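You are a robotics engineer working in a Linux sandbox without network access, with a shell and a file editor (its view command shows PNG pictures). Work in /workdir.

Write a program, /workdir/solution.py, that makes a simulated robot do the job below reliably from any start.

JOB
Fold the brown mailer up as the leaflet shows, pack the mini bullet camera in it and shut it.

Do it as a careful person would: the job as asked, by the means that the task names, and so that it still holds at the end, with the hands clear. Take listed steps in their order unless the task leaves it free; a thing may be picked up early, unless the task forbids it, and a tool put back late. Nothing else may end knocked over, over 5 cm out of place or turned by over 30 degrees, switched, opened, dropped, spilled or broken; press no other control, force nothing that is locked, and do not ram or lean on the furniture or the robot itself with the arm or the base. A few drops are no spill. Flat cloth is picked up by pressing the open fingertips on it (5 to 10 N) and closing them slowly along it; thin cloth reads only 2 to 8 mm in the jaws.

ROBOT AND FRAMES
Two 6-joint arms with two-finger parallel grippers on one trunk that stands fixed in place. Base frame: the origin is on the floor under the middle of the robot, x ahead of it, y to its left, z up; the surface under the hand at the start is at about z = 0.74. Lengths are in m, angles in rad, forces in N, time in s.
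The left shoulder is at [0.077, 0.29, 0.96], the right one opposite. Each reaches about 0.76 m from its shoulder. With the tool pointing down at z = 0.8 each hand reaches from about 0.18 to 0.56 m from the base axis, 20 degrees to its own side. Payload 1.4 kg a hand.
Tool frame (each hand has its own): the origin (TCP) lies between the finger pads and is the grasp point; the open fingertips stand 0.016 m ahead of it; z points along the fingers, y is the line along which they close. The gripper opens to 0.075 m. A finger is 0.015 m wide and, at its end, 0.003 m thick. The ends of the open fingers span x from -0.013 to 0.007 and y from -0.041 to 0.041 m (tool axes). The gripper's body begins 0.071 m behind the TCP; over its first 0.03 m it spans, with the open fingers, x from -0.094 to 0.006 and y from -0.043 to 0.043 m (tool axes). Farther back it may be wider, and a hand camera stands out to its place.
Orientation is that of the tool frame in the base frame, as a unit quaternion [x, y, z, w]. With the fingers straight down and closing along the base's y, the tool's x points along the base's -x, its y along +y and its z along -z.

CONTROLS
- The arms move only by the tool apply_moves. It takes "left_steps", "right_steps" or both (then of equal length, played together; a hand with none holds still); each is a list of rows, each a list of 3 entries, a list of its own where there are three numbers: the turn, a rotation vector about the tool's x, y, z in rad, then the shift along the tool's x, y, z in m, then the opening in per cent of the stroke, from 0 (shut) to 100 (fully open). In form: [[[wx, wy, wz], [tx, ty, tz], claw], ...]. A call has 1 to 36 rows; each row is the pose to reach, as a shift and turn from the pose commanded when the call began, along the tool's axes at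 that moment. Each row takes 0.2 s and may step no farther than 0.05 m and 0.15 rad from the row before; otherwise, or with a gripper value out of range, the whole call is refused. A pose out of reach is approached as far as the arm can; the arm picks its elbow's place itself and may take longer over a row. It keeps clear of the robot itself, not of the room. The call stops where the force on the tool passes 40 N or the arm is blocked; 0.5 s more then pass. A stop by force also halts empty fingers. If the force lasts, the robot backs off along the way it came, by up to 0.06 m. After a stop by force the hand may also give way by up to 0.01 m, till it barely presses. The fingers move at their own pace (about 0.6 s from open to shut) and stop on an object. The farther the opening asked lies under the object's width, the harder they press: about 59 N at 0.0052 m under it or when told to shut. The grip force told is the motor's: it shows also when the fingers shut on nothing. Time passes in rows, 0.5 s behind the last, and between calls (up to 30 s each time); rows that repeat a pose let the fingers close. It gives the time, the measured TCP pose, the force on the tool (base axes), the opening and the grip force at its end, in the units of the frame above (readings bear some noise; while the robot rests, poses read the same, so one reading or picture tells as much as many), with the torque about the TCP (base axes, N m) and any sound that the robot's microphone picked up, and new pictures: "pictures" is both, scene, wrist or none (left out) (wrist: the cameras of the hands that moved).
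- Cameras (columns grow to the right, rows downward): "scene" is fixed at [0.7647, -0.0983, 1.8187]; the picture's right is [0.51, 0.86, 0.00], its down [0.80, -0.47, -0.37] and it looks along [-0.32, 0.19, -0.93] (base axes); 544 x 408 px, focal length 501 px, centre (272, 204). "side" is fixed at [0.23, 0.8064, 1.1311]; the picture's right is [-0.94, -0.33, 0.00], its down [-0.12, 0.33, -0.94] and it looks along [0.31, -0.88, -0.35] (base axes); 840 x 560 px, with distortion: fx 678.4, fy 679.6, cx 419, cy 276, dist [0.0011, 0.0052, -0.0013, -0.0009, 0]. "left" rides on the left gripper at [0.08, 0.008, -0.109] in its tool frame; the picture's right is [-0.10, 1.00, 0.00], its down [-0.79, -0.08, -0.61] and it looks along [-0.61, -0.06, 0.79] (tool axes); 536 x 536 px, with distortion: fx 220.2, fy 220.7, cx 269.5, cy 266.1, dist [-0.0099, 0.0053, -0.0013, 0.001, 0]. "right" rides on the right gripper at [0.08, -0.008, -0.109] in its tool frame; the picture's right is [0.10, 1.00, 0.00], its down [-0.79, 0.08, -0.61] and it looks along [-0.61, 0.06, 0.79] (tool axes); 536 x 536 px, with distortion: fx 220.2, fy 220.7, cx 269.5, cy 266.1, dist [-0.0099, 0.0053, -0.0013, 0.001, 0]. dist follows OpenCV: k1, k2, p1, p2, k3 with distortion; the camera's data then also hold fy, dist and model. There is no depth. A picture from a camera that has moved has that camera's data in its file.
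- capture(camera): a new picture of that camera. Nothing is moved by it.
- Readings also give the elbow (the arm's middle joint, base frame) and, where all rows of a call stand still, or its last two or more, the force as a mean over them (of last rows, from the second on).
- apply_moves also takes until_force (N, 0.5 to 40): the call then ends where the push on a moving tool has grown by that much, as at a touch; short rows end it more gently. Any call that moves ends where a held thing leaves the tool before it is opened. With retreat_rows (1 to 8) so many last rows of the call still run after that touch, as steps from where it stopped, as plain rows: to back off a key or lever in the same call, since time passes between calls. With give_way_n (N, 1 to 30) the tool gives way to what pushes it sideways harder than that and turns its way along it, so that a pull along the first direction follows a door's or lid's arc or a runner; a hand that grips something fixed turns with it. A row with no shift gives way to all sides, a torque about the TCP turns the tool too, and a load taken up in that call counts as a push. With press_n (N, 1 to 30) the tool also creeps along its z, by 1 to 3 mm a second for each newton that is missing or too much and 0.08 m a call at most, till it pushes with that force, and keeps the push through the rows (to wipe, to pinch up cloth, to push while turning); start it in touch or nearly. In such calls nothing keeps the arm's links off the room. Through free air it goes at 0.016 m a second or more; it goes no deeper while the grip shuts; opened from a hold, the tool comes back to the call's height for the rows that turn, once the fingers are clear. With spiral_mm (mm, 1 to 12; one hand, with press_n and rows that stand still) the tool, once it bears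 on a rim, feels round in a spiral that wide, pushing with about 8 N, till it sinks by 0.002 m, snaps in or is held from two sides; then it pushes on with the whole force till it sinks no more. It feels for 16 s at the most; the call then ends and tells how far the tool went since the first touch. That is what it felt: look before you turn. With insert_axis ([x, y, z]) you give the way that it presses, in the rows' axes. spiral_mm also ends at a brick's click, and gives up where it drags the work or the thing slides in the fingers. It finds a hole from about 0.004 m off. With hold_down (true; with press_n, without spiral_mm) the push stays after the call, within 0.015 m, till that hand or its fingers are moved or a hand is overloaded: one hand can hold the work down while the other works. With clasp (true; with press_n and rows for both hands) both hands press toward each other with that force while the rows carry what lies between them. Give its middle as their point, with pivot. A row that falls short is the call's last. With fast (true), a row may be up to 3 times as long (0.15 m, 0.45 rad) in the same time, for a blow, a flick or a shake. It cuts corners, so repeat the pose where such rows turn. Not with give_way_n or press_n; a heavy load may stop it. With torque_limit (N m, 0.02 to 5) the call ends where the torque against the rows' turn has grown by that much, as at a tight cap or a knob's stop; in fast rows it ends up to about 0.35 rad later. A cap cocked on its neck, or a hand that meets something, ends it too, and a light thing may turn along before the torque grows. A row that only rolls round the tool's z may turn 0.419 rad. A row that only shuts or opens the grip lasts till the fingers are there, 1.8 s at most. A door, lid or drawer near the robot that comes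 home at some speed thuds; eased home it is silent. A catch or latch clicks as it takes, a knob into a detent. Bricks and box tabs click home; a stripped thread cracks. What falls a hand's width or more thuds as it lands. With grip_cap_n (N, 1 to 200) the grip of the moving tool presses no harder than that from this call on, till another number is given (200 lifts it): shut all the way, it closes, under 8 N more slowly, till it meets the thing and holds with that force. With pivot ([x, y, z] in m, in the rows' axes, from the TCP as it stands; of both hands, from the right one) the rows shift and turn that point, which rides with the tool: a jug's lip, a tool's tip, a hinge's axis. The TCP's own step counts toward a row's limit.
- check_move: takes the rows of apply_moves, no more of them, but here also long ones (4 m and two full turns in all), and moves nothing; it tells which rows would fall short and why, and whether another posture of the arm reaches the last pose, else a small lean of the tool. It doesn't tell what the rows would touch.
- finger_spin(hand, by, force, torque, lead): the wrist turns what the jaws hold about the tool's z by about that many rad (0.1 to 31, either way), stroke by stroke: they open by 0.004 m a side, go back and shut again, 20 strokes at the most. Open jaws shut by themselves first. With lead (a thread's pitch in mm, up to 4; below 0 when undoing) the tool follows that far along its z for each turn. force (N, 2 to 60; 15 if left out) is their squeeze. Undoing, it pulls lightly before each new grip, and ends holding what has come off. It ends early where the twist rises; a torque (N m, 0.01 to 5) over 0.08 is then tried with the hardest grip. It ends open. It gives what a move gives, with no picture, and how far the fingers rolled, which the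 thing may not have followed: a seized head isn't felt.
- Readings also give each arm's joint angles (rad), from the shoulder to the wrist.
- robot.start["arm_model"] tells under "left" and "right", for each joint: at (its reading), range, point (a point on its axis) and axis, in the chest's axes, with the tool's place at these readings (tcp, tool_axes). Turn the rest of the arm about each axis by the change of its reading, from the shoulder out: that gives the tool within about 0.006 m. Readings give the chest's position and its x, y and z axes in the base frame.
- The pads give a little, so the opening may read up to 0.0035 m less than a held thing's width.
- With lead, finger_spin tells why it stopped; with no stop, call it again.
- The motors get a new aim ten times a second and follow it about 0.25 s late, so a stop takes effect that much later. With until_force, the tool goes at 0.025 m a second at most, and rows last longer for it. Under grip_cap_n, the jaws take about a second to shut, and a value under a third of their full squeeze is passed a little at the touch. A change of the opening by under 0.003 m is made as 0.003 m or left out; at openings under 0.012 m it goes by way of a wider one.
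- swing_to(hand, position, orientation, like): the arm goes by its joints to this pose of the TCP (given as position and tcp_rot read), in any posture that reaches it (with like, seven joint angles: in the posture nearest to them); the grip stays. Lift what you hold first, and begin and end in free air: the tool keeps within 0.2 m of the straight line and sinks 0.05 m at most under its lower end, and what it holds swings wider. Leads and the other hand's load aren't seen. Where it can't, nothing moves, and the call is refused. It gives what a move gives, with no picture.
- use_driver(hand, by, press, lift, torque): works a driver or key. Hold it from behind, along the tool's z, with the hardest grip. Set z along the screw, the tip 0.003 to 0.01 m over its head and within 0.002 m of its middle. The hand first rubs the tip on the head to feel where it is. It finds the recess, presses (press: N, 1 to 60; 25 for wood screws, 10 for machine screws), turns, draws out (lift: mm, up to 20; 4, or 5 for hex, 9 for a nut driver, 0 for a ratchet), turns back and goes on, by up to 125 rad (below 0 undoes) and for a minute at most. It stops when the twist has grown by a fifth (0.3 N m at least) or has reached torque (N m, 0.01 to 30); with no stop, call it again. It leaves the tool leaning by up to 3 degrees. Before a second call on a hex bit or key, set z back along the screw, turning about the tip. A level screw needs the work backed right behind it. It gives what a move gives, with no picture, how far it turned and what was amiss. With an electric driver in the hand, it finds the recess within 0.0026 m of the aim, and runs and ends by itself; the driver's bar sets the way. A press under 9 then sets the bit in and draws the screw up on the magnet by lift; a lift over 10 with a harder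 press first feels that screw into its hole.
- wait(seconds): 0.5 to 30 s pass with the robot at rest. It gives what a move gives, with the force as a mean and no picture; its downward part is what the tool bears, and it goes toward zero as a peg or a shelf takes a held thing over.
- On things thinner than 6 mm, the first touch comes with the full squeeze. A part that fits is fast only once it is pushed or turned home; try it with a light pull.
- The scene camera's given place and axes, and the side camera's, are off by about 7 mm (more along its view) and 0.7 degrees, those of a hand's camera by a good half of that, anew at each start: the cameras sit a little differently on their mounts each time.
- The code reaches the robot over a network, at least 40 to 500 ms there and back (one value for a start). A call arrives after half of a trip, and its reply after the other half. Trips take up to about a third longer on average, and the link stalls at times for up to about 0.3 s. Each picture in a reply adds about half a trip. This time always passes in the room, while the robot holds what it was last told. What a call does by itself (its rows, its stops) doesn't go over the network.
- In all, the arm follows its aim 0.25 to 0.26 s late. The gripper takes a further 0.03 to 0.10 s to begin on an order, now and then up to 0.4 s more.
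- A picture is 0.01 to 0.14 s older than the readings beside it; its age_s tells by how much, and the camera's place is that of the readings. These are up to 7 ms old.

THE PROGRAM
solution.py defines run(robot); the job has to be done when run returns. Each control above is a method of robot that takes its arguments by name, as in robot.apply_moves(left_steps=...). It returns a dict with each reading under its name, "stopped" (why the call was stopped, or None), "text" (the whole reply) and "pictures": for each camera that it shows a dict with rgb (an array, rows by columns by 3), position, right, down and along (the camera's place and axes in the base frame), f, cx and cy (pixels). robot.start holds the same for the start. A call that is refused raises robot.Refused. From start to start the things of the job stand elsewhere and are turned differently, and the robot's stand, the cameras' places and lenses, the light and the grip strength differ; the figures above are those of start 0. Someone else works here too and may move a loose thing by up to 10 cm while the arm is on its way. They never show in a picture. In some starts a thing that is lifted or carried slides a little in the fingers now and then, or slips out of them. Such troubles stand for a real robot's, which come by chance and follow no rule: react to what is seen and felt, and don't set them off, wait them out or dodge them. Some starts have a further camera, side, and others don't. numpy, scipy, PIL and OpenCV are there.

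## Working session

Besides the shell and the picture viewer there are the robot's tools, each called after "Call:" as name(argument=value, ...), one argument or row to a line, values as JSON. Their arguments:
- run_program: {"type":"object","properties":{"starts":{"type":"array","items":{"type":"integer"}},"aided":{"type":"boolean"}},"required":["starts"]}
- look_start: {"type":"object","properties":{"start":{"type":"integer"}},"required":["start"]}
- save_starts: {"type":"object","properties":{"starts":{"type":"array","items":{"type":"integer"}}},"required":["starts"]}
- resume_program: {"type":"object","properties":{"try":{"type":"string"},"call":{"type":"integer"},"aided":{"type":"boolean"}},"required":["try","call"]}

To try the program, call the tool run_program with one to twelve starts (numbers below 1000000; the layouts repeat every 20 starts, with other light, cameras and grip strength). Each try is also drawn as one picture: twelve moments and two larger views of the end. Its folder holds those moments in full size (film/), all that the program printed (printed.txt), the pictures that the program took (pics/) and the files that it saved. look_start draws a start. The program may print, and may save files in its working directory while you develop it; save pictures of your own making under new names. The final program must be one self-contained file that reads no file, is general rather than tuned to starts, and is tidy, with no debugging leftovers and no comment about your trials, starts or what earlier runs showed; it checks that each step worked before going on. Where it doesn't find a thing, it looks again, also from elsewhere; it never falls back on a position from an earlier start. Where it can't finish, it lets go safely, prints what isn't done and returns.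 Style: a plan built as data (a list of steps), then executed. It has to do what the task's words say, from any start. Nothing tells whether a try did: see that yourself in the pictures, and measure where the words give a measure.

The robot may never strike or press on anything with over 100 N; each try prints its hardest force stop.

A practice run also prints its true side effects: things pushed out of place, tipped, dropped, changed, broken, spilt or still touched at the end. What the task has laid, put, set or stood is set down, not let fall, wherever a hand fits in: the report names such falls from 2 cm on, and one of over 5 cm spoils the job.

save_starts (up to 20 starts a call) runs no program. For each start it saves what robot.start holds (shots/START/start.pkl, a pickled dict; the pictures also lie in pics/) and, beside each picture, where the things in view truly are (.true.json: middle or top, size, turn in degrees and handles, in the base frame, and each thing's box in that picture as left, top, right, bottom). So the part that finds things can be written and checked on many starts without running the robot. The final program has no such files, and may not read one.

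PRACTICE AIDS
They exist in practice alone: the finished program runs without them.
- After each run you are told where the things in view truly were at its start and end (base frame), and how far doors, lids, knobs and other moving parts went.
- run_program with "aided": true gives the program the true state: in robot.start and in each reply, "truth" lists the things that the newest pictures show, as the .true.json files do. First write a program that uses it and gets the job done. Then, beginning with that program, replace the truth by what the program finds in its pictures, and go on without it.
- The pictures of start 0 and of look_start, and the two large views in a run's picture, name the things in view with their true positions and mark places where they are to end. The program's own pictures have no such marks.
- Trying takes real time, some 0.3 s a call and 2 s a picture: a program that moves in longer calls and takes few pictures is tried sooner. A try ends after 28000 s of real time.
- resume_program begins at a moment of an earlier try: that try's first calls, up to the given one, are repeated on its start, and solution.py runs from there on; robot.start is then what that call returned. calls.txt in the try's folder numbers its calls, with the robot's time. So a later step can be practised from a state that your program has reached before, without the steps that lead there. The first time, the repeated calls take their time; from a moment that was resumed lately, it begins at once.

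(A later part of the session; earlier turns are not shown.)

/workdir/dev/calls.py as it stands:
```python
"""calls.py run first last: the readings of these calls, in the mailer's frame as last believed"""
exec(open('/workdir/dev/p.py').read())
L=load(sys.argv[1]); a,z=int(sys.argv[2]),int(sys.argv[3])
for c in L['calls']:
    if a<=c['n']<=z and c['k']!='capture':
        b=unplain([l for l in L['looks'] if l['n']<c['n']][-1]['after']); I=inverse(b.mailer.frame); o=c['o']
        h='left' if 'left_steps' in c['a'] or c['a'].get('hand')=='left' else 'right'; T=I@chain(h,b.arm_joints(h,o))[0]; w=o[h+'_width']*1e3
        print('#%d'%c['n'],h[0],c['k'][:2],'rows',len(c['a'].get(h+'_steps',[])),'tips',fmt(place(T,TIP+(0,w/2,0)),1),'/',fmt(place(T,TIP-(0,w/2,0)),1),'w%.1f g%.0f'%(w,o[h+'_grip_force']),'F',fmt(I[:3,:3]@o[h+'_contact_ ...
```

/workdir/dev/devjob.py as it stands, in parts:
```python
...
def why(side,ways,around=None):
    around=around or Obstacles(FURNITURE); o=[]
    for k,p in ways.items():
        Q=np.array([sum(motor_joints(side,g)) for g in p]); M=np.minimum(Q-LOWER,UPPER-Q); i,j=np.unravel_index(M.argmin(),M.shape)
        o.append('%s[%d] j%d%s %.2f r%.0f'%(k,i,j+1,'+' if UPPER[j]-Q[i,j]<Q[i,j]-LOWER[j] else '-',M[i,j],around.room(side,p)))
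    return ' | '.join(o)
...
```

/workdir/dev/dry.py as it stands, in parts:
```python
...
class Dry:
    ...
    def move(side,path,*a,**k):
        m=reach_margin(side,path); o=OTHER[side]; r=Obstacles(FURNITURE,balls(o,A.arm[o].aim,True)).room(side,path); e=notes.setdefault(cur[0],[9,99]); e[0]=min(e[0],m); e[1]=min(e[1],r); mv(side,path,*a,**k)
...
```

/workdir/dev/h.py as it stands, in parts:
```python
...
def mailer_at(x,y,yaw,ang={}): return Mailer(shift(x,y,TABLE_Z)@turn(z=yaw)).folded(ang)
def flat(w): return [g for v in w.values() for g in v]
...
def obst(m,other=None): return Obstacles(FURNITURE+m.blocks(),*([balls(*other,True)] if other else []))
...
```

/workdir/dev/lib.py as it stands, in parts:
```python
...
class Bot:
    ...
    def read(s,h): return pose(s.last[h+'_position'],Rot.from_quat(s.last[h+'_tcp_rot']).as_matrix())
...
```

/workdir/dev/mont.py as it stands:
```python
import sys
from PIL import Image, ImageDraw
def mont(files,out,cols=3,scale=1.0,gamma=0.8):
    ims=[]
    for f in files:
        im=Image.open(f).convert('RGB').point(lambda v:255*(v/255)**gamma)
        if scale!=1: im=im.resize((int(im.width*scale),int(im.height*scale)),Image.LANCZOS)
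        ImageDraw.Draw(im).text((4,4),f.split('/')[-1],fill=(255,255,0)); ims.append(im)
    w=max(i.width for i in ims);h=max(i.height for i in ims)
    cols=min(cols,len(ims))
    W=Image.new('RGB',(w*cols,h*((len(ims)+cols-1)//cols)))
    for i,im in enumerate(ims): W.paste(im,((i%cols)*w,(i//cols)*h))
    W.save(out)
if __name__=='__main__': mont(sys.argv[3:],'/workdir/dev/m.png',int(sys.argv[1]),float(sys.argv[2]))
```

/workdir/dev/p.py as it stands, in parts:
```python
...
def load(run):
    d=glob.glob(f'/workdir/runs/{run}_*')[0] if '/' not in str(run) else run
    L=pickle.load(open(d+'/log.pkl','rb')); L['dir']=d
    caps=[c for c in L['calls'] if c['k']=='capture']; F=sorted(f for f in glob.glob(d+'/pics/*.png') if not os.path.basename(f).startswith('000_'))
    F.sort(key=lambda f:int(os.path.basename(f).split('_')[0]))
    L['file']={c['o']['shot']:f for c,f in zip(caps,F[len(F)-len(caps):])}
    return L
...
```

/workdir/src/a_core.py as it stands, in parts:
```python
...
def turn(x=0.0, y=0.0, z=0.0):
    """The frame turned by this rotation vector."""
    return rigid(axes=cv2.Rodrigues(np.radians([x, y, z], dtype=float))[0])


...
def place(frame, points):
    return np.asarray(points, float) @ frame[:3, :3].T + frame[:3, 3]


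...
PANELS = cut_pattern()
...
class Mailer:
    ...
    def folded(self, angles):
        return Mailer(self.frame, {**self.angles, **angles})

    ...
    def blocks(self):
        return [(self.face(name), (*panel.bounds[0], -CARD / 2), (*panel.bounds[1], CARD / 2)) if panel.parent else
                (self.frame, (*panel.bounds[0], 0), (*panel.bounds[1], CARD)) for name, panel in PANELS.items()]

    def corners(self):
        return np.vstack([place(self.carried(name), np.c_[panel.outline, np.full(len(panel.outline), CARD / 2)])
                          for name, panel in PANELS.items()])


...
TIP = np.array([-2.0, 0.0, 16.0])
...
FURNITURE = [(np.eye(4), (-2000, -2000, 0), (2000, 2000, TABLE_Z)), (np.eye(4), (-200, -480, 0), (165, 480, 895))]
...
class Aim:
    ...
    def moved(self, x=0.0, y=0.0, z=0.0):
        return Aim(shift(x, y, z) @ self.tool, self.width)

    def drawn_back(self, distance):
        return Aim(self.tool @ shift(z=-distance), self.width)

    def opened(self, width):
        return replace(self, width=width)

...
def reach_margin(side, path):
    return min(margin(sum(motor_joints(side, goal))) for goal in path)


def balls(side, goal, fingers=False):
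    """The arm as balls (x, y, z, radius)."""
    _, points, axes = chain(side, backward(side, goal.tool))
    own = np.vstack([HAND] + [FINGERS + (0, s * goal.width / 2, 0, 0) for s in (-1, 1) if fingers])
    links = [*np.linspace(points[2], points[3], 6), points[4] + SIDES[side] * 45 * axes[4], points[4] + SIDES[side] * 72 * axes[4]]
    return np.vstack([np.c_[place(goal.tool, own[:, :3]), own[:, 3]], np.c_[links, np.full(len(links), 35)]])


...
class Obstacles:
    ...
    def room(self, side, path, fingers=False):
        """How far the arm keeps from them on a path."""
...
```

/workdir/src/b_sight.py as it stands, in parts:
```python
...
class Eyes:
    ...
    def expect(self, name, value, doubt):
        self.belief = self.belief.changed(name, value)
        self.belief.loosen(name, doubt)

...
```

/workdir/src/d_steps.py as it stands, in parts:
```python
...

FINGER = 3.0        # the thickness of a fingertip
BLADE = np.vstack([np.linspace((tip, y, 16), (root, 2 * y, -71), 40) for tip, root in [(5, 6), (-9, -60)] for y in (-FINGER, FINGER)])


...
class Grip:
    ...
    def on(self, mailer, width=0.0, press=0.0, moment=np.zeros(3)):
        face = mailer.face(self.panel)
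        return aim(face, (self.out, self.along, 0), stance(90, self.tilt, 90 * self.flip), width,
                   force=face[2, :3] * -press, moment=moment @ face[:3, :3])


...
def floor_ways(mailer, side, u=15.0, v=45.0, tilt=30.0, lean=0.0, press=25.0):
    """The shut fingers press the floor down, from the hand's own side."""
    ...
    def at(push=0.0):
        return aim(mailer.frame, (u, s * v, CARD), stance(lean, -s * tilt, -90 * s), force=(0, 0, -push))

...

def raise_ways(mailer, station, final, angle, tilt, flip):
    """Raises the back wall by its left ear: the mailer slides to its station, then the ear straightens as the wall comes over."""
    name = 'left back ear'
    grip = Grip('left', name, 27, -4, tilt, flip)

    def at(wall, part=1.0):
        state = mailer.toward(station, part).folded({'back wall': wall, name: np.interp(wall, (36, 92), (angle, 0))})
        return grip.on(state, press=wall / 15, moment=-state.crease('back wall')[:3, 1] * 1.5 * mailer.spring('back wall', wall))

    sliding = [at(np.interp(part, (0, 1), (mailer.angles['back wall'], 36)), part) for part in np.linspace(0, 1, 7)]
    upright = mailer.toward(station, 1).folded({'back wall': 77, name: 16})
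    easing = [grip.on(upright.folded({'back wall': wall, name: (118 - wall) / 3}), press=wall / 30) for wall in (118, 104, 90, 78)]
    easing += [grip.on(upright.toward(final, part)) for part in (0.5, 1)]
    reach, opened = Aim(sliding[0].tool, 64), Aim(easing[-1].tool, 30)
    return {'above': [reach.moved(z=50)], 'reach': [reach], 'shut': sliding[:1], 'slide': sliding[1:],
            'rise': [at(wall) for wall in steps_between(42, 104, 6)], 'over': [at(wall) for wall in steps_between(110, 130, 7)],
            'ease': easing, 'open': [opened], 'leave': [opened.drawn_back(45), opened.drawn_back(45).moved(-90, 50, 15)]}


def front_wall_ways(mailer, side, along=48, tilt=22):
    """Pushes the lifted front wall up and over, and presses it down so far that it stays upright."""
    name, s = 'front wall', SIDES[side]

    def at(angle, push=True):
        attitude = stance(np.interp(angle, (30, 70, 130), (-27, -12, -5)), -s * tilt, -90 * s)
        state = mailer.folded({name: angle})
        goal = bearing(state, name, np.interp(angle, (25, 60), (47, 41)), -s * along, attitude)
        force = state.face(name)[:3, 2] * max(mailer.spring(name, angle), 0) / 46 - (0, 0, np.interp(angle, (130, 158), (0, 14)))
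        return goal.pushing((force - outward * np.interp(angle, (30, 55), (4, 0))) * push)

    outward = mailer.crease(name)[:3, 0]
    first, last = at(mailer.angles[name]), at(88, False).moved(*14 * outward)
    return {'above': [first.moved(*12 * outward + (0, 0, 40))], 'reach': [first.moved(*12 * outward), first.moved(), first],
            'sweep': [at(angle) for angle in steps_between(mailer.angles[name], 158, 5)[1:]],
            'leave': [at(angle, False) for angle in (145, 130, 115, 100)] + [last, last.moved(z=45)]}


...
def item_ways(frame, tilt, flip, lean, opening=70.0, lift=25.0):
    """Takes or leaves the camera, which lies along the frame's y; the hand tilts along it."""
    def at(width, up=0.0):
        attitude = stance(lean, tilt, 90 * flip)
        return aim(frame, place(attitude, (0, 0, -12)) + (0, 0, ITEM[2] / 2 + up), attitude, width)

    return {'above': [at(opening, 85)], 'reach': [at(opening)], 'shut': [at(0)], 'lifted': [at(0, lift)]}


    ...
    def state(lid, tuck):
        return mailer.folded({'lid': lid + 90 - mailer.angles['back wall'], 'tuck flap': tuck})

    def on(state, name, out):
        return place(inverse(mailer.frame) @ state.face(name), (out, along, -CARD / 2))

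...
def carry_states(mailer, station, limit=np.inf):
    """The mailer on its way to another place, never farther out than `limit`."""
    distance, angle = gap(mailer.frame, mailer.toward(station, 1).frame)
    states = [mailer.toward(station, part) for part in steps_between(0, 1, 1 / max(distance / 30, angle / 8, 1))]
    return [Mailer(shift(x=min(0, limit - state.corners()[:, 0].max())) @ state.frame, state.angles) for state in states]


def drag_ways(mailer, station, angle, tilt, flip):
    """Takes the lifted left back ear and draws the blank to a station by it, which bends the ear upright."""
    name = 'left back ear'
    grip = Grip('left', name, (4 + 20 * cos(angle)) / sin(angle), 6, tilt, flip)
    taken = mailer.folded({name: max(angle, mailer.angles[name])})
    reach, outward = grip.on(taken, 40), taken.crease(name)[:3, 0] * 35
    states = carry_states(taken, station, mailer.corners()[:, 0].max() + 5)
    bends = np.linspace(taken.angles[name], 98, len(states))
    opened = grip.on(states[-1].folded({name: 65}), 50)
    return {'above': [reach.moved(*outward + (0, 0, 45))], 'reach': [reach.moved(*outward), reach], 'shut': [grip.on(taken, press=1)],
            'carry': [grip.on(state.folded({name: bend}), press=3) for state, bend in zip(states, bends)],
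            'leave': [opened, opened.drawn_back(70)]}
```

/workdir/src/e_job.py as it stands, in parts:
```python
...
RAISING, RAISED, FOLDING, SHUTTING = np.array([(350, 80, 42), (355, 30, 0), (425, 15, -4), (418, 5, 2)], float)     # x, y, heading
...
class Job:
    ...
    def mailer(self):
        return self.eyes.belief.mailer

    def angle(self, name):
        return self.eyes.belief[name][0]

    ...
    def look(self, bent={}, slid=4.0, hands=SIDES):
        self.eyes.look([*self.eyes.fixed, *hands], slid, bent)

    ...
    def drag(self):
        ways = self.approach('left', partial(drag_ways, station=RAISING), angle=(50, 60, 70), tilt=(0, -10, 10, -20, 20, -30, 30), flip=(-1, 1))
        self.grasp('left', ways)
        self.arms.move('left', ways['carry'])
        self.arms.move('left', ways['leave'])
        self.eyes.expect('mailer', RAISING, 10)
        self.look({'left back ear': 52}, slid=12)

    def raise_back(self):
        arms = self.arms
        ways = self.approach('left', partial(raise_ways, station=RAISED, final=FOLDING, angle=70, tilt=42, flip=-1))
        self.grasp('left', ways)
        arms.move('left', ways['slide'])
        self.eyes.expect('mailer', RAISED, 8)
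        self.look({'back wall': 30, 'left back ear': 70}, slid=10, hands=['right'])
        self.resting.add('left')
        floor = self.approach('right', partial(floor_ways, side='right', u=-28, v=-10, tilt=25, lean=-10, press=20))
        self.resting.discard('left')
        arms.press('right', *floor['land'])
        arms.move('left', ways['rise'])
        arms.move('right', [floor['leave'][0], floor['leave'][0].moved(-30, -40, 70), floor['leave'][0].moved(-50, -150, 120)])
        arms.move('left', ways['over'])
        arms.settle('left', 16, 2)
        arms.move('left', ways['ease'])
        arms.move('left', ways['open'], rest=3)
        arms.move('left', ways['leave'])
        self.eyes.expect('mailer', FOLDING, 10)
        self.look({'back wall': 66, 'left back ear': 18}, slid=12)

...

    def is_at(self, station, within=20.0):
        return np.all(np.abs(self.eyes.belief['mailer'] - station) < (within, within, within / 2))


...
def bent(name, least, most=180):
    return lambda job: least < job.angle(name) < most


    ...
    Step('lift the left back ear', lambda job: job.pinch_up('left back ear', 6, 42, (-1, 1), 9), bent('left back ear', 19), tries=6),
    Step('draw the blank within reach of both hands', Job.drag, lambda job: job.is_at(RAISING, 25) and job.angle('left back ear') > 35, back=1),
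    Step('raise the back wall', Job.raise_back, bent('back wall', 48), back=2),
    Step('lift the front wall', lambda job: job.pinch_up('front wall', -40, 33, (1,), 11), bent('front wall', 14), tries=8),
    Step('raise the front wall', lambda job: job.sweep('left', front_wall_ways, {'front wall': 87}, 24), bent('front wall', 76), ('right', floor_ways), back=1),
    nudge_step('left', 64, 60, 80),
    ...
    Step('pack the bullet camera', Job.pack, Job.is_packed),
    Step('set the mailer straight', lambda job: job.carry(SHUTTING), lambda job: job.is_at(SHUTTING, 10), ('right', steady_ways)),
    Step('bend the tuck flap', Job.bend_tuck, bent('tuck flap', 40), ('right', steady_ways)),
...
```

```bash
cd /workdir; ls runs | tail -4; for d in $(ls runs | tail -4); do echo == $d; cut -c1-160 runs/$d/dev.txt; done
```

```text
061_start1
061_start13
061_start14
061_start5
== 061_start1
S0 #0 find the blank and the bullet camera
  I0 item 364 -237 112 true 375 -235 761 -69
S1 #11 set the bullet camera aside
  I1 item None true 375 -235 761 -69
  I2 item None true 375 -235 761 -69
  I3 item None true 375 -235 761 -69
  I4 item 368 -239 112 true 375 -235 761 -69
  I5 item None true 375 -235 761 -69
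  I6 item None true 375 -235 761 -69
  I7 item None true 375 -235 761 -69
  I8 item 368 -239 112 true 375 -235 761 -69
  I9 item None true 375 -235 761 -69
  I10 item None true 375 -235 761 -69
  I11 item None true 375 -235 761 -69
  I12 item 365 -240 112 true 375 -235 761 -69
  I13 item None true 375 -235 761 -69
  I14 item None true 375 -235 761 -69
  I15 item None true 375 -235 761 -69
  I16 item 365 -240 112 true 375 -235 761 -69
   TROUBLE #55 Trouble('things keep moving')
  L17 #62 sslr q0.98 0s |  @338 140 -38 | d -8 -2 0  
  I18 item None true 375 -235 761 -69
  I19 item None true 375 -235 761 -69
  I20 item None true 375 -235 761 -69
  I21 item 365 -240 112 true 375 -235 761 -69
  I22 item None true 375 -235 761 -69
  I23 item None true 375 -235 761 -69
  I24 item None true 375 -235 761 -69
  I25 item 364 -237 112 true 375 -235 761 -69
  I26 item None true 375 -235 761 -69
  I27 item None true 375 -235 761 -69
  I28 item None true 375 -235 761 -69
  I29 item 365 -240 112 true 375 -235 761 -69
  I30 item None true 375 -235 761 -69
  I31 item None true 375 -235 761 -69
  I32 item None true 375 -235 761 -69
  I33 item 368 -239 112 true 375 -235 761 -69
   TROUBLE #103 Trouble('things keep moving')
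  L34 #109 sslr q0.96 0s |  @338 140 -38 | d -7 -3 0  
  I35 item None true 375 -235 761 -69
  I36 item None true 375 -235 761 -69
  I37 item None true 375 -235 761 -69
  I38 item 365 -240 112 true 375 -235 761 -69
  I39 item None true 375 -235 761 -69
  I40 item None true 375 -235 761 -69
  I41 item None true 375 -235 761 -69
  I42 item 365 -240 112 true 375 -235 761 -69
  I43 item None true 375 -235 761 -69
  I44 item None true 375 -235 761 -69
  I45 item None true 375 -235 761 -69
  I46 item 368 -239 112 true 375 -235 761 -69
  I47 item None true 375 -235 761 -69
  I48 item None true 375 -235 761 -69
  I49 item None true 375 -235 761 -69
  I50 item 365 -240 112 true 375 -235 761 -69
   TROUBLE #156 Trouble('things keep moving')
  L51 #163 sslr q0.97 0s |  @338 140 -38 | d -7 -3 0  
END ['set the bullet camera aside']
== 061_start13
S0 #0 find the blank and the bullet camera
  I0 item 432 -61 112 true 435 -58 761 -66
S1 #10 set the bullet camera aside
  I1 item 434 -70 116 true 435 -58 761 -66
  I2 item 417 -420 0 true 428 -407 761 -179
S2 #23 lift the left back ear
  L3 #28 ssl q0.92 0s |  @249 291 -17 | d 5 -4 -0  
  L4 #42 sslr q0.97 1s | lbe=18 @248 287 -17 | d 4 -4 -0  
  L5 #46 ssl q0.93 0s |  @248 287 -17 | d 4 -4 -0  
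  L6 #59 sslr q0.96 1s | lbe=38 @248 287 -17 | d 4 -4 -0  
S3 #59 draw the blank within reach of both hands
  L7 #63 ssl q0.90 0s |  @248 287 -17 | d 5 -4 -0  
  L8 #72 sslr q0.96 5s | lbe=49 @290 80 40 | d 3 -5 -0  
S2 #72 lift the left back ear
S3 #72 draw the blank within reach of both hands
  L9 #76 ssl q0.93 0s |  @290 80 40 | d 3 -5 -0  
  L10 #85 sslr q0.96 6s | lbe=51 @302 79 42 | d 4 -5 0 lfe-3 
S2 #85 lift the left back ear
S3 #85 draw the blank within reach of both hands
  L11 #89 ssl q0.95 0s |  @302 79 42 | d 4 -5 -0  
  L12 #98 sslr q0.96 3s |  @311 76 41 | d 5 -4 0 lfe-3 
S2 #98 lift the left back ear
S3 #98 draw the blank within reach of both hands
END ['draw the blank within reach of both hands']
== 061_start14
S0 #0 find the blank and the bullet camera
  I0 item 547 -182 148 true 545 -183 761 -25
S1 #14 set the bullet camera aside
  I1 item 540 -195 152 true 545 -183 761 -25
  I2 item 420 -426 0 true 424 -420 761 -179
S2 #27 lift the left back ear
  L3 #33 ssl q0.95 0s |  @415 76 -34 | d 5 -6 -0  
  L4 #48 sslr q0.94 1s | lbe=18 @414 75 -34 | d 4 -7 -1  
  L5 #52 ssl q0.95 0s |  @414 75 -34 | d 4 -6 -1  
  L6 #66 sslr q0.94 1s | lbe=25 @412 72 -35 | d 5 -6 -0  
S3 #66 draw the blank within reach of both hands
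  L7 #70 ssl q0.97 0s |  @412 72 -35 | d 4 -6 -0  
  L8 #79 sslr q0.98 1s | lbe=37 @375 76 42 | d 4 -6 -0  
S2 #79 lift the left back ear
S3 #79 draw the blank within reach of both hands
  L9 #84 ssl q0.97 0s |  @375 76 42 | d 4 -6 -0  
   stop #89: stopped in row 2 (left hand): the force on the tool passed its limit at 40 N (the readings are from 
   TROUBLE #89 Trouble('the left arm was stopped: stopped in row 2 (left hand): the force on the tool passed its limit at 40 N (the readings are from after the 
  L10 #95 sslr q0.97 0s | lbe=49 @373 71 43 | d 4 -6 -0 lbe-12 
S2 #95 lift the left back ear
S3 #95 draw the blank within reach of both hands
  L11 #100 ssl q0.98 0s |  @373 71 43 | d 4 -6 -0  
  L12 #109 sslr q0.96 6s | lbe=41 @396 42 41 | d 4 -6 0  
S2 #109 lift the left back ear
S3 #109 draw the blank within reach of both hands
END ['draw the blank within reach of both hands']
== 061_start5
S0 #0 find the blank and the bullet camera
  I0 item 398 -264 108 true 393 -268 761 108
S1 #11 set the bullet camera aside
  I1 item None true 393 -268 761 108
  I2 item None true 393 -268 761 108
  I3 item None true 393 -268 761 108
  I4 item 399 -267 108 true 393 -268 761 108
  I5 item 395 -259 116 true 393 -268 761 108
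  I6 item 420 -417 0 true 411 -420 761 1
S2 #34 lift the left back ear
  L7 #40 ssl q0.95 0s |  @297 50 -5 | d 2 3 -0  
  L8 #54 sslr q0.96 1s | lbe=17 @297 48 -5 | d 3 2 -0  
  L9 #58 ssl q0.97 0s |  @297 48 -5 | d 3 1 -0  
  L10 #71 sslr q0.97 1s | lbe=35 @297 48 -5 | d 3 1 -0  
S3 #71 draw the blank within reach of both hands
  L11 #75 ssl q0.95 0s |  @297 48 -5 | d 2 0 0  
  L12 #84 sslr q0.96 1s | lbe=47 @337 70 42 | d 1 1 -0  
S4 #84 raise the back wall
  L13 #89 ssl q0.94 0s |  @337 70 42 | d -1 0 -0  
  L14 #96 ssr q0.95 1s | bw=30 lbe=70 @336 33 0 | d -1 0 0  
  L15 #101 ssr q0.94 0s |  @337 33 0 | d -1 -1 -0  
  L16 #117 sslr q0.89 1s | bw=64 lbe=21 @413 17 -7 | d 2 0 0  
S5 #117 lift the front wall
  L17 #122 ssl q0.94 0s |  @413 17 -7 | d 1 1 0  
  L18 #135 sslr q0.94 1s | fw=6 bw=59 @407 16 -7 | d 1 1 0  
  L19 #139 ssl q0.94 0s |  @407 16 -7 | d 1 1 0  
  L20 #152 sslr q0.95 1s | fw=21 @407 16 -7 | d 1 1 0  
S6 #152 raise the front wall
  L21 #158 ssr q0.94 0s |  @407 16 -7 | d 1 1 0  
  L22 #165 ssl q0.94 0s |  @407 16 -7 | d 1 2 0  
  L23 #170 ssl q0.89 0s |  @407 16 -7 | d 0 2 0  
  L24 #181 sslr q0.85 7s | fw=57 @429 13 -19 | d 0 2 1  
S5 #181 lift the front wall
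S6 #181 raise the front wall
  L25 #186 ssl q0.90 0s |  @429 13 -19 | d 0 2 1  
  L26 #197 sslr q0.81 6s | fw=63 @449 5 -30 | d 0 2 -0  
S5 #197 lift the front wall
S6 #197 raise the front wall
  L27 #201 ssl q0.86 0s |  @449 5 -30 | d 1 1 -0  
   stop #207: stopped in row 3 (right hand): the force on the tool passed its limit at 40 N (the readings are from
   TROUBLE #208 Trouble('the left arm was stopped: stopped in row 3 (right hand): the force on the tool passed its limit at 40 N (the readings are from after th
  L28 #218 sslr q0.90 4s | fw=66 @474 -13 -48 | d 1 1 -0  
S5 #218 lift the front wall
S6 #218 raise the front wall
END ['raise the front wall']
```

```bash
cd /workdir && sed -i "s|d=glob.glob(f'/workdir/runs/{run}_\*')\[0\] if '/' not in str(run) else run|d=glob.glob('/workdir/runs/%s_start%s'%(*str(run).split('s'),'*')[:2])[0]|" dev/p.py && python3 dev/calls.py 061s13 63 85; python3 dev/calls.py 061s14 84 91;  python3 dev/calls.py 061s5 158 181; python3 dev/mont.py 4 0.7 $(ls runs/061_start1/pics/*_right.png | sed -n '4,5p') $(ls runs/061_start5/pics/*_right.png | sed -n '4p;7p')
```

```text
#64 l ap rows 1 tips 76.7 147.3 50.6 / 77.0 109.0 64.5 w40.8 g0 F -3 -2 -0 
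#65 l ap rows 8 tips 76.1 113.1 3.7 / 76.1 74.8 17.6 w40.8 g0 F 2 2 -1 
#66 l ap rows 4 tips 73.7 89.2 15.9 / 73.7 87.3 16.7 w2.0 g54 F 1 2 1 
#67 l ap rows 18 tips 49.6 -70.5 16.7 / 51.3 -71.6 16.4 w2.0 g54 F -3 1 5 
#68 l ap rows 11 tips 21.6 -21.8 59.5 / 60.3 -44.6 80.4 w49.6 g0 F 1 0 -1 
#73 l ap rows 5 tips 77.2 150.5 49.2 / 77.2 116.4 68.6 w39.2 g0 F -1 0 1 
#77 l ap rows 1 tips 76.9 150.3 49.9 / 76.9 116.3 69.5 w39.2 g0 F 2 0 -2 
#78 l ap rows 8 tips 77.2 113.6 5.3 / 77.0 79.7 24.9 w39.2 g0 F -1 1 1 
#79 l ap rows 4 tips 79.2 94.3 14.9 / 79.2 92.5 15.9 w2.0 g54 F -1 0 2 
#80 l ap rows 10 tips 83.4 83.9 17.1 / 83.5 82.0 16.9 w2.0 g54 F -2 0 3 
#81 l ap rows 11 tips 115.9 146.6 60.0 / 117.7 101.2 81.0 w50.0 g0 F 0 0 -1 
#85 l ap rows 1 tips 77.2 155.2 48.3 / 77.5 124.4 73.9 w40.0 g0 F 0 -1 0 
#86 l ap rows 8 tips 75.0 120.3 4.9 / 75.2 89.6 30.5 w40.0 g0 F 0 1 2 
#87 l ap rows 4 tips 76.2 104.1 17.6 / 76.2 102.5 18.9 w2.1 g50 F -1 0 3 
#88 l ap rows 12 tips 70.0 100.7 25.5 / 70.0 98.6 25.3 w2.1 g50 F -1 1 4 
#89 l ap rows 11 tips 67.8 113.0 23.1 / 68.0 96.7 21.7 w16.4 g0 F 0 0 -0 stopped in row 2 (left hand): the force on the tool passed its limit at 40 N (the readings are from after the stop); the commanded pose is now the measured one
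#90 l ap rows 8 tips 67.5 118.1 74.0 / 67.9 81.4 71.0 w36.8 g0 F -1 0 -1 
#91 l ap rows 10 tips 172.7 217.5 164.1 / 123.2 161.4 164.0 w74.8 g0 F 1 0 -1 
#159 r ap rows 1 tips 16.0 -55.0 90.2 / 16.0 -55.0 90.2 w0.0 g39 F -1 0 -0 
#160 r ap rows 6 tips 15.0 -45.5 11.6 / 15.0 -45.5 11.6 w0.0 g39 F 1 -1 2 
#161 r ap rows 5 tips 15.4 -44.6 6.4 / 15.4 -44.6 6.4 w0.0 g39 F 0 -2 6 
#162 r ap rows 8 tips 13.0 -50.7 1.6 / 13.0 -50.7 1.6 w0.0 g39 F -2 -1 21 
#166 l ap rows 25 tips -115.9 49.7 45.8 / -115.9 49.7 45.8 w0.0 g13 F 2 -1 -2 
#167 l sw rows 0 tips -115.8 49.0 45.7 / -115.8 49.0 45.7 w0.0 g14 F 1 -1 -1 
#171 l ap rows 1 tips -117.1 49.2 45.0 / -117.1 49.2 45.0 w0.0 g13 F 0 2 2 
#172 l ap rows 7 tips -105.1 52.0 4.6 / -105.1 52.0 4.6 w0.0 g13 F -8 2 3 
#173 l ap rows 29 tips -52.4 63.4 -0.5 / -52.4 63.4 -0.5 w0.0 g13 F -5 0 12 
#174 l ap rows 4 tips -50.9 63.3 0.3 / -50.9 63.3 0.3 w0.0 g12 F -7 1 6 
#175 l ap rows 3 tips -32.2 60.2 4.3 / -32.2 60.2 4.3 w0.0 g13 F -4 0 0 
#176 l ap rows 3 tips -24.0 55.3 9.6 / -24.0 55.3 9.6 w0.0 g12 F -3 2 -2 
#177 l ap rows 10 tips -76.1 48.2 85.6 / -76.1 48.2 85.6 w0.0 g13 F 1 1 -1 
```

View /workdir/dev/m.png

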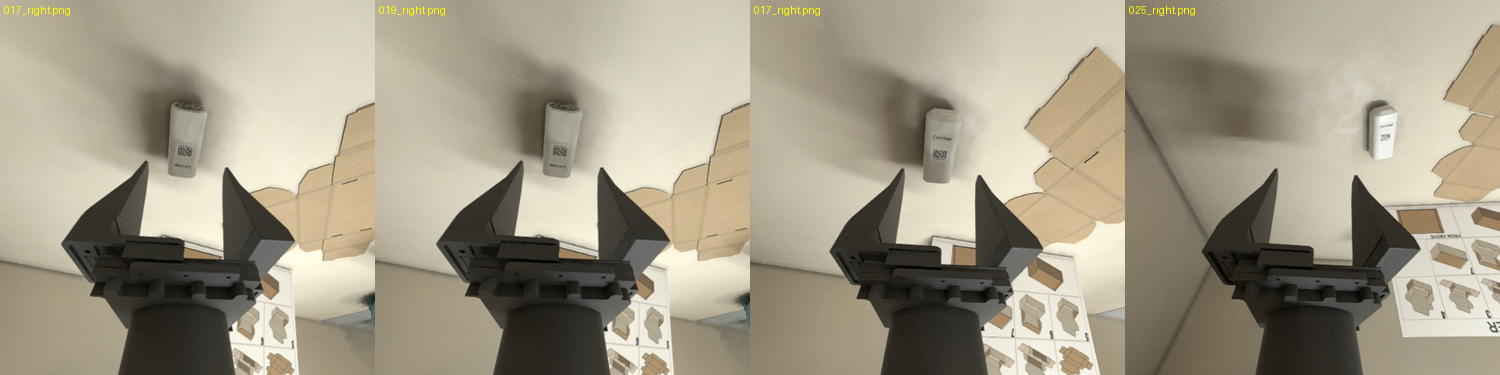

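```bash
cd /workdir && cat > /tmp/a.py <<'E'
exec(open('/workdir/dev/h.py').read())
m=mailer_at(415,17,-7,{'front wall':18,'back wall':62,'left back ear':20}); R=[]
for v,ht,hl,al,st in product((0,10,20,30),(30,36,42),(0,-8,8),(25,35,45),(22,30,38)):
    h=floor_ways(m,'right',u=14,v=v,tilt=ht,lean=hl); hg=h['land'][0]
    r0=obst(m).room('right',flat(h)); 
    if r0<5: continue
    w=front_wall_ways(m,'left',al,st); p=flat(w)
    r=Obstacles(FURNITURE,balls('right',hg,True)).room('left',p,False); r2=Obstacles([(F,l,hh) for (F,l,hh),n in zip(m.blocks(),PANELS) if n!='front wall']).room('left',p)
    R.append((v+al,round(min(r,r0,r2)),round(r),round(r0),round(r2),round(min(reach_margin('left',p),reach_margin('right',flat(h))),2),(v,ht,hl,al,st)))
for L in sorted({r[0] for r in R}): print(*sorted([r for r in R if r[0]==L],key=lambda r:-r[1])[:3],sep='\n')
E
python3 /tmp/a.py
```

```text
(25, 1, 1, 16, 31, np.float64(0.32), (0, 42, 0, 25, 38))
(25, 1, 1, 16, 31, np.float64(0.32), (0, 42, -8, 25, 38))
(25, -2, -2, 16, 31, np.float64(0.32), (0, 42, 8, 25, 38))
(35, 9, 9, 16, 39, np.float64(0.3), (0, 42, 0, 35, 38))
(35, 9, 9, 16, 39, np.float64(0.3), (0, 42, -8, 35, 38))
(35, 9, 9, 16, 31, np.float64(0.32), (10, 42, 0, 25, 38))
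(45, 16, 18, 16, 47, np.float64(0.28), (0, 42, 0, 45, 38))
(45, 16, 18, 16, 47, np.float64(0.28), (0, 42, -8, 45, 38))
(45, 16, 17, 16, 47, np.float64(0.28), (0, 42, 8, 45, 38))
(55, 16, 28, 16, 47, np.float64(0.28), (10, 42, 0, 45, 38))
(55, 16, 28, 16, 47, np.float64(0.28), (10, 42, -8, 45, 38))
(55, 16, 26, 16, 47, np.float64(0.28), (10, 42, 8, 45, 38))
(65, 24, 24, 32, 47, np.float64(0.28), (20, 36, 0, 45, 38))
(65, 24, 24, 32, 47, np.float64(0.28), (20, 36, -8, 45, 38))
(65, 24, 24, 32, 39, np.float64(0.3), (30, 36, 0, 35, 38))
(75, 28, 28, 32, 47, np.float64(0.28), (30, 36, 0, 45, 38))
(75, 28, 28, 32, 47, np.float64(0.28), (30, 36, -8, 45, 38))
(75, 22, 22, 35, 47, np.float64(0.28), (30, 30, 0, 45, 38))
```

```bash
cd /workdir && python3 - <<'E'
p='src/d_steps.py'; s=open(p).read()
s=s.replace('''def raise_ways(''','''def middle_ways(mailer, side):
    return floor_ways(mailer, side, 14, 8, 34, press=28)


def raise_ways(''')
s=s.replace("def front_wall_ways(mailer, side, along=48, tilt=22):","def front_wall_ways(mailer, side, along=42, tilt=37):").replace("np.interp(angle, (30, 55), (4, 0))","np.interp(angle, (30, 55), (2.5, 0))").replace("(25, 60), (47, 41)","(25, 60), (47, 44)")
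s=s.replace("return {'above': [at(opening, 85)]","return {'above': [at(opening, 150)]")
a=s.index("    opened = grip.on(states[-1].folded({name: 65}), 50)")
s=s[:a]+'''    eased = grip.on(states[-1].folded({name: 62}))
    return {'above': [reach.moved(*outward + (0, 0, 45))], 'reach': [reach.moved(*outward), reach], 'shut': [grip.on(taken, press=1)],
            'carry': [grip.on(state.folded({name: bend}), press=1) for state, bend in zip(states, bends)],
            'ease': [eased], 'open': [eased.opened(18)], 'leave': [eased.opened(18).drawn_back(70)]}
'''
s=s.replace("states = carry_states(taken, station, mailer.corners()[:, 0].max() + 5)","states = carry_states(taken, station, max(mailer.corners()[:, 0].max(), FREE_AHEAD))")
s=s.replace("FINGER = 3.0        # the thickness of a fingertip\n","FINGER = 3.0        # the thickness of a fingertip\nFREE_AHEAD = 550.0  # the leaflet stands beyond this\n")
open(p,'w').write(s)
p='src/e_job.py'; s=open(p).read()
a=s.index("        self.arms.move('left', ways['carry'])"); b=s.index("    def raise_back")
s=s[:a]+'''        for part in ('carry', 'ease', 'open', 'leave'):
            self.arms.move('left', ways[part], rest=2)
        x, y, _ = place(ways['ease'][0].tool, TIP) - place(turn(z=RAISING[2]), (78, 100, 0))
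        self.eyes.expect('mailer', (x, y, RAISING[2]), 10)
        self.look({'left back ear': 50}, slid=12)

'''+s[b:]
s=s.replace("lambda job: job.is_at(RAISING, 25) and job.angle('left back ear') > 35","lambda job: job.is_at(RAISING, (70, 40, 14)) and job.angle('left back ear') > 32")
s=s.replace("""    def is_at(self, station, within=20.0):
        return np.all(np.abs(self.eyes.belief['mailer'] - station) < (within, within, within / 2))""","""    def is_at(self, station, within):
        return np.all(np.abs(self.eyes.belief['mailer'] - station) < within)""").replace("job.is_at(SHUTTING, 10)","job.is_at(SHUTTING, (10, 10, 5))")
s=s.replace("bent('front wall', 76), ('right', floor_ways), back=1)","bent('front wall', 76), ('right', middle_ways), back=1)")
open(p,'w').write(s)
E
python3 dev/dry.py 2>&1 | sed 's/S15:.*//'
cat > /tmp/a.py <<'E'
exec(open('/workdir/dev/h.py').read())
for x,y,yaw in [(290,80,42),(290,115,42),(290,50,30),(310,80,54),(350,80,42),(400,45,42),(400,115,30),(400,80,54)]:
    m=mailer_at(x,y,yaw,{'left back ear':45}); w=raise_ways(m,RAISED,FOLDING,70,42,-1); print(x,y,yaw,why('left',{k:w[k] for k in('above','reach','slide')}))
E
python3 /tmp/a.py
```

```text
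0 [] rows 1978 pics 141 4s | 
1 [] rows 1983 pics 141 4s | 
2 [] rows 1979 pics 141 4s | 
3 [] rows 1970 pics 141 4s | 
4 [] rows 1978 pics 141 4s | 
5 [] rows 1989 pics 141 4s | 
6 [] rows 1971 pics 141 4s | 
7 [] rows 1971 pics 141 4s | 
8 [] rows 1993 pics 141 4s | 
9 [] rows 1968 pics 141 4s | 
10 [] rows 1981 pics 141 4s | 
11 [] rows 1976 pics 141 4s | S0:0.08/99 
12 [] rows 1983 pics 141 4s | 
13 [] rows 1976 pics 141 4s | 
14 ['draw the blank within reach of both hands'] rows 262 pics 14 3s | 
15 [] rows 1988 pics 141 5s | 
16 [] rows 1979 pics 141 4s | 
17 [] rows 1971 pics 141 4s | 
18 [] rows 1995 pics 141 4s | 
19 [] rows 1977 pics 141 4s | 
draw the blank within reach of both hands: the left arm cannot get there
draw the blank within reach of both hands: the left arm cannot get there
draw the blank within reach of both hands: the left arm cannot get there
290 80 42 above[0] j4+ 0.49 r72 | reach[0] j4+ 0.64 r22 | slide[3] j4+ 0.58 r38
290 115 42 above[0] j4+ 0.41 r72 | reach[0] j4+ 0.55 r22 | slide[0] j4+ 0.56 r38
290 50 30 above[0] j4+ 0.33 r72 | reach[0] j4+ 0.46 r22 | slide[0] j4+ 0.46 r38
310 80 54 above[0] j4+ 0.68 r72 | reach[0] j5- 0.84 r22 | slide[4] j4+ 0.61 r38
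350 80 42 above[0] j4+ 0.34 r72 | reach[0] j4+ 0.47 r22 | slide[0] j4+ 0.47 r38
400 45 42 above[0] j4+ 0.26 r72 | reach[0] j4+ 0.37 r22 | slide[0] j4+ 0.36 r38
400 115 30 above[0] j4+ -0.27 r72 | reach[0] j4+ -0.18 r22 | slide[0] j4+ -0.02 r38
400 80 54 above[0] j4+ 0.50 r72 | reach[0] j4+ 0.63 r22 | slide[2] j4+ 0.52 r38
```

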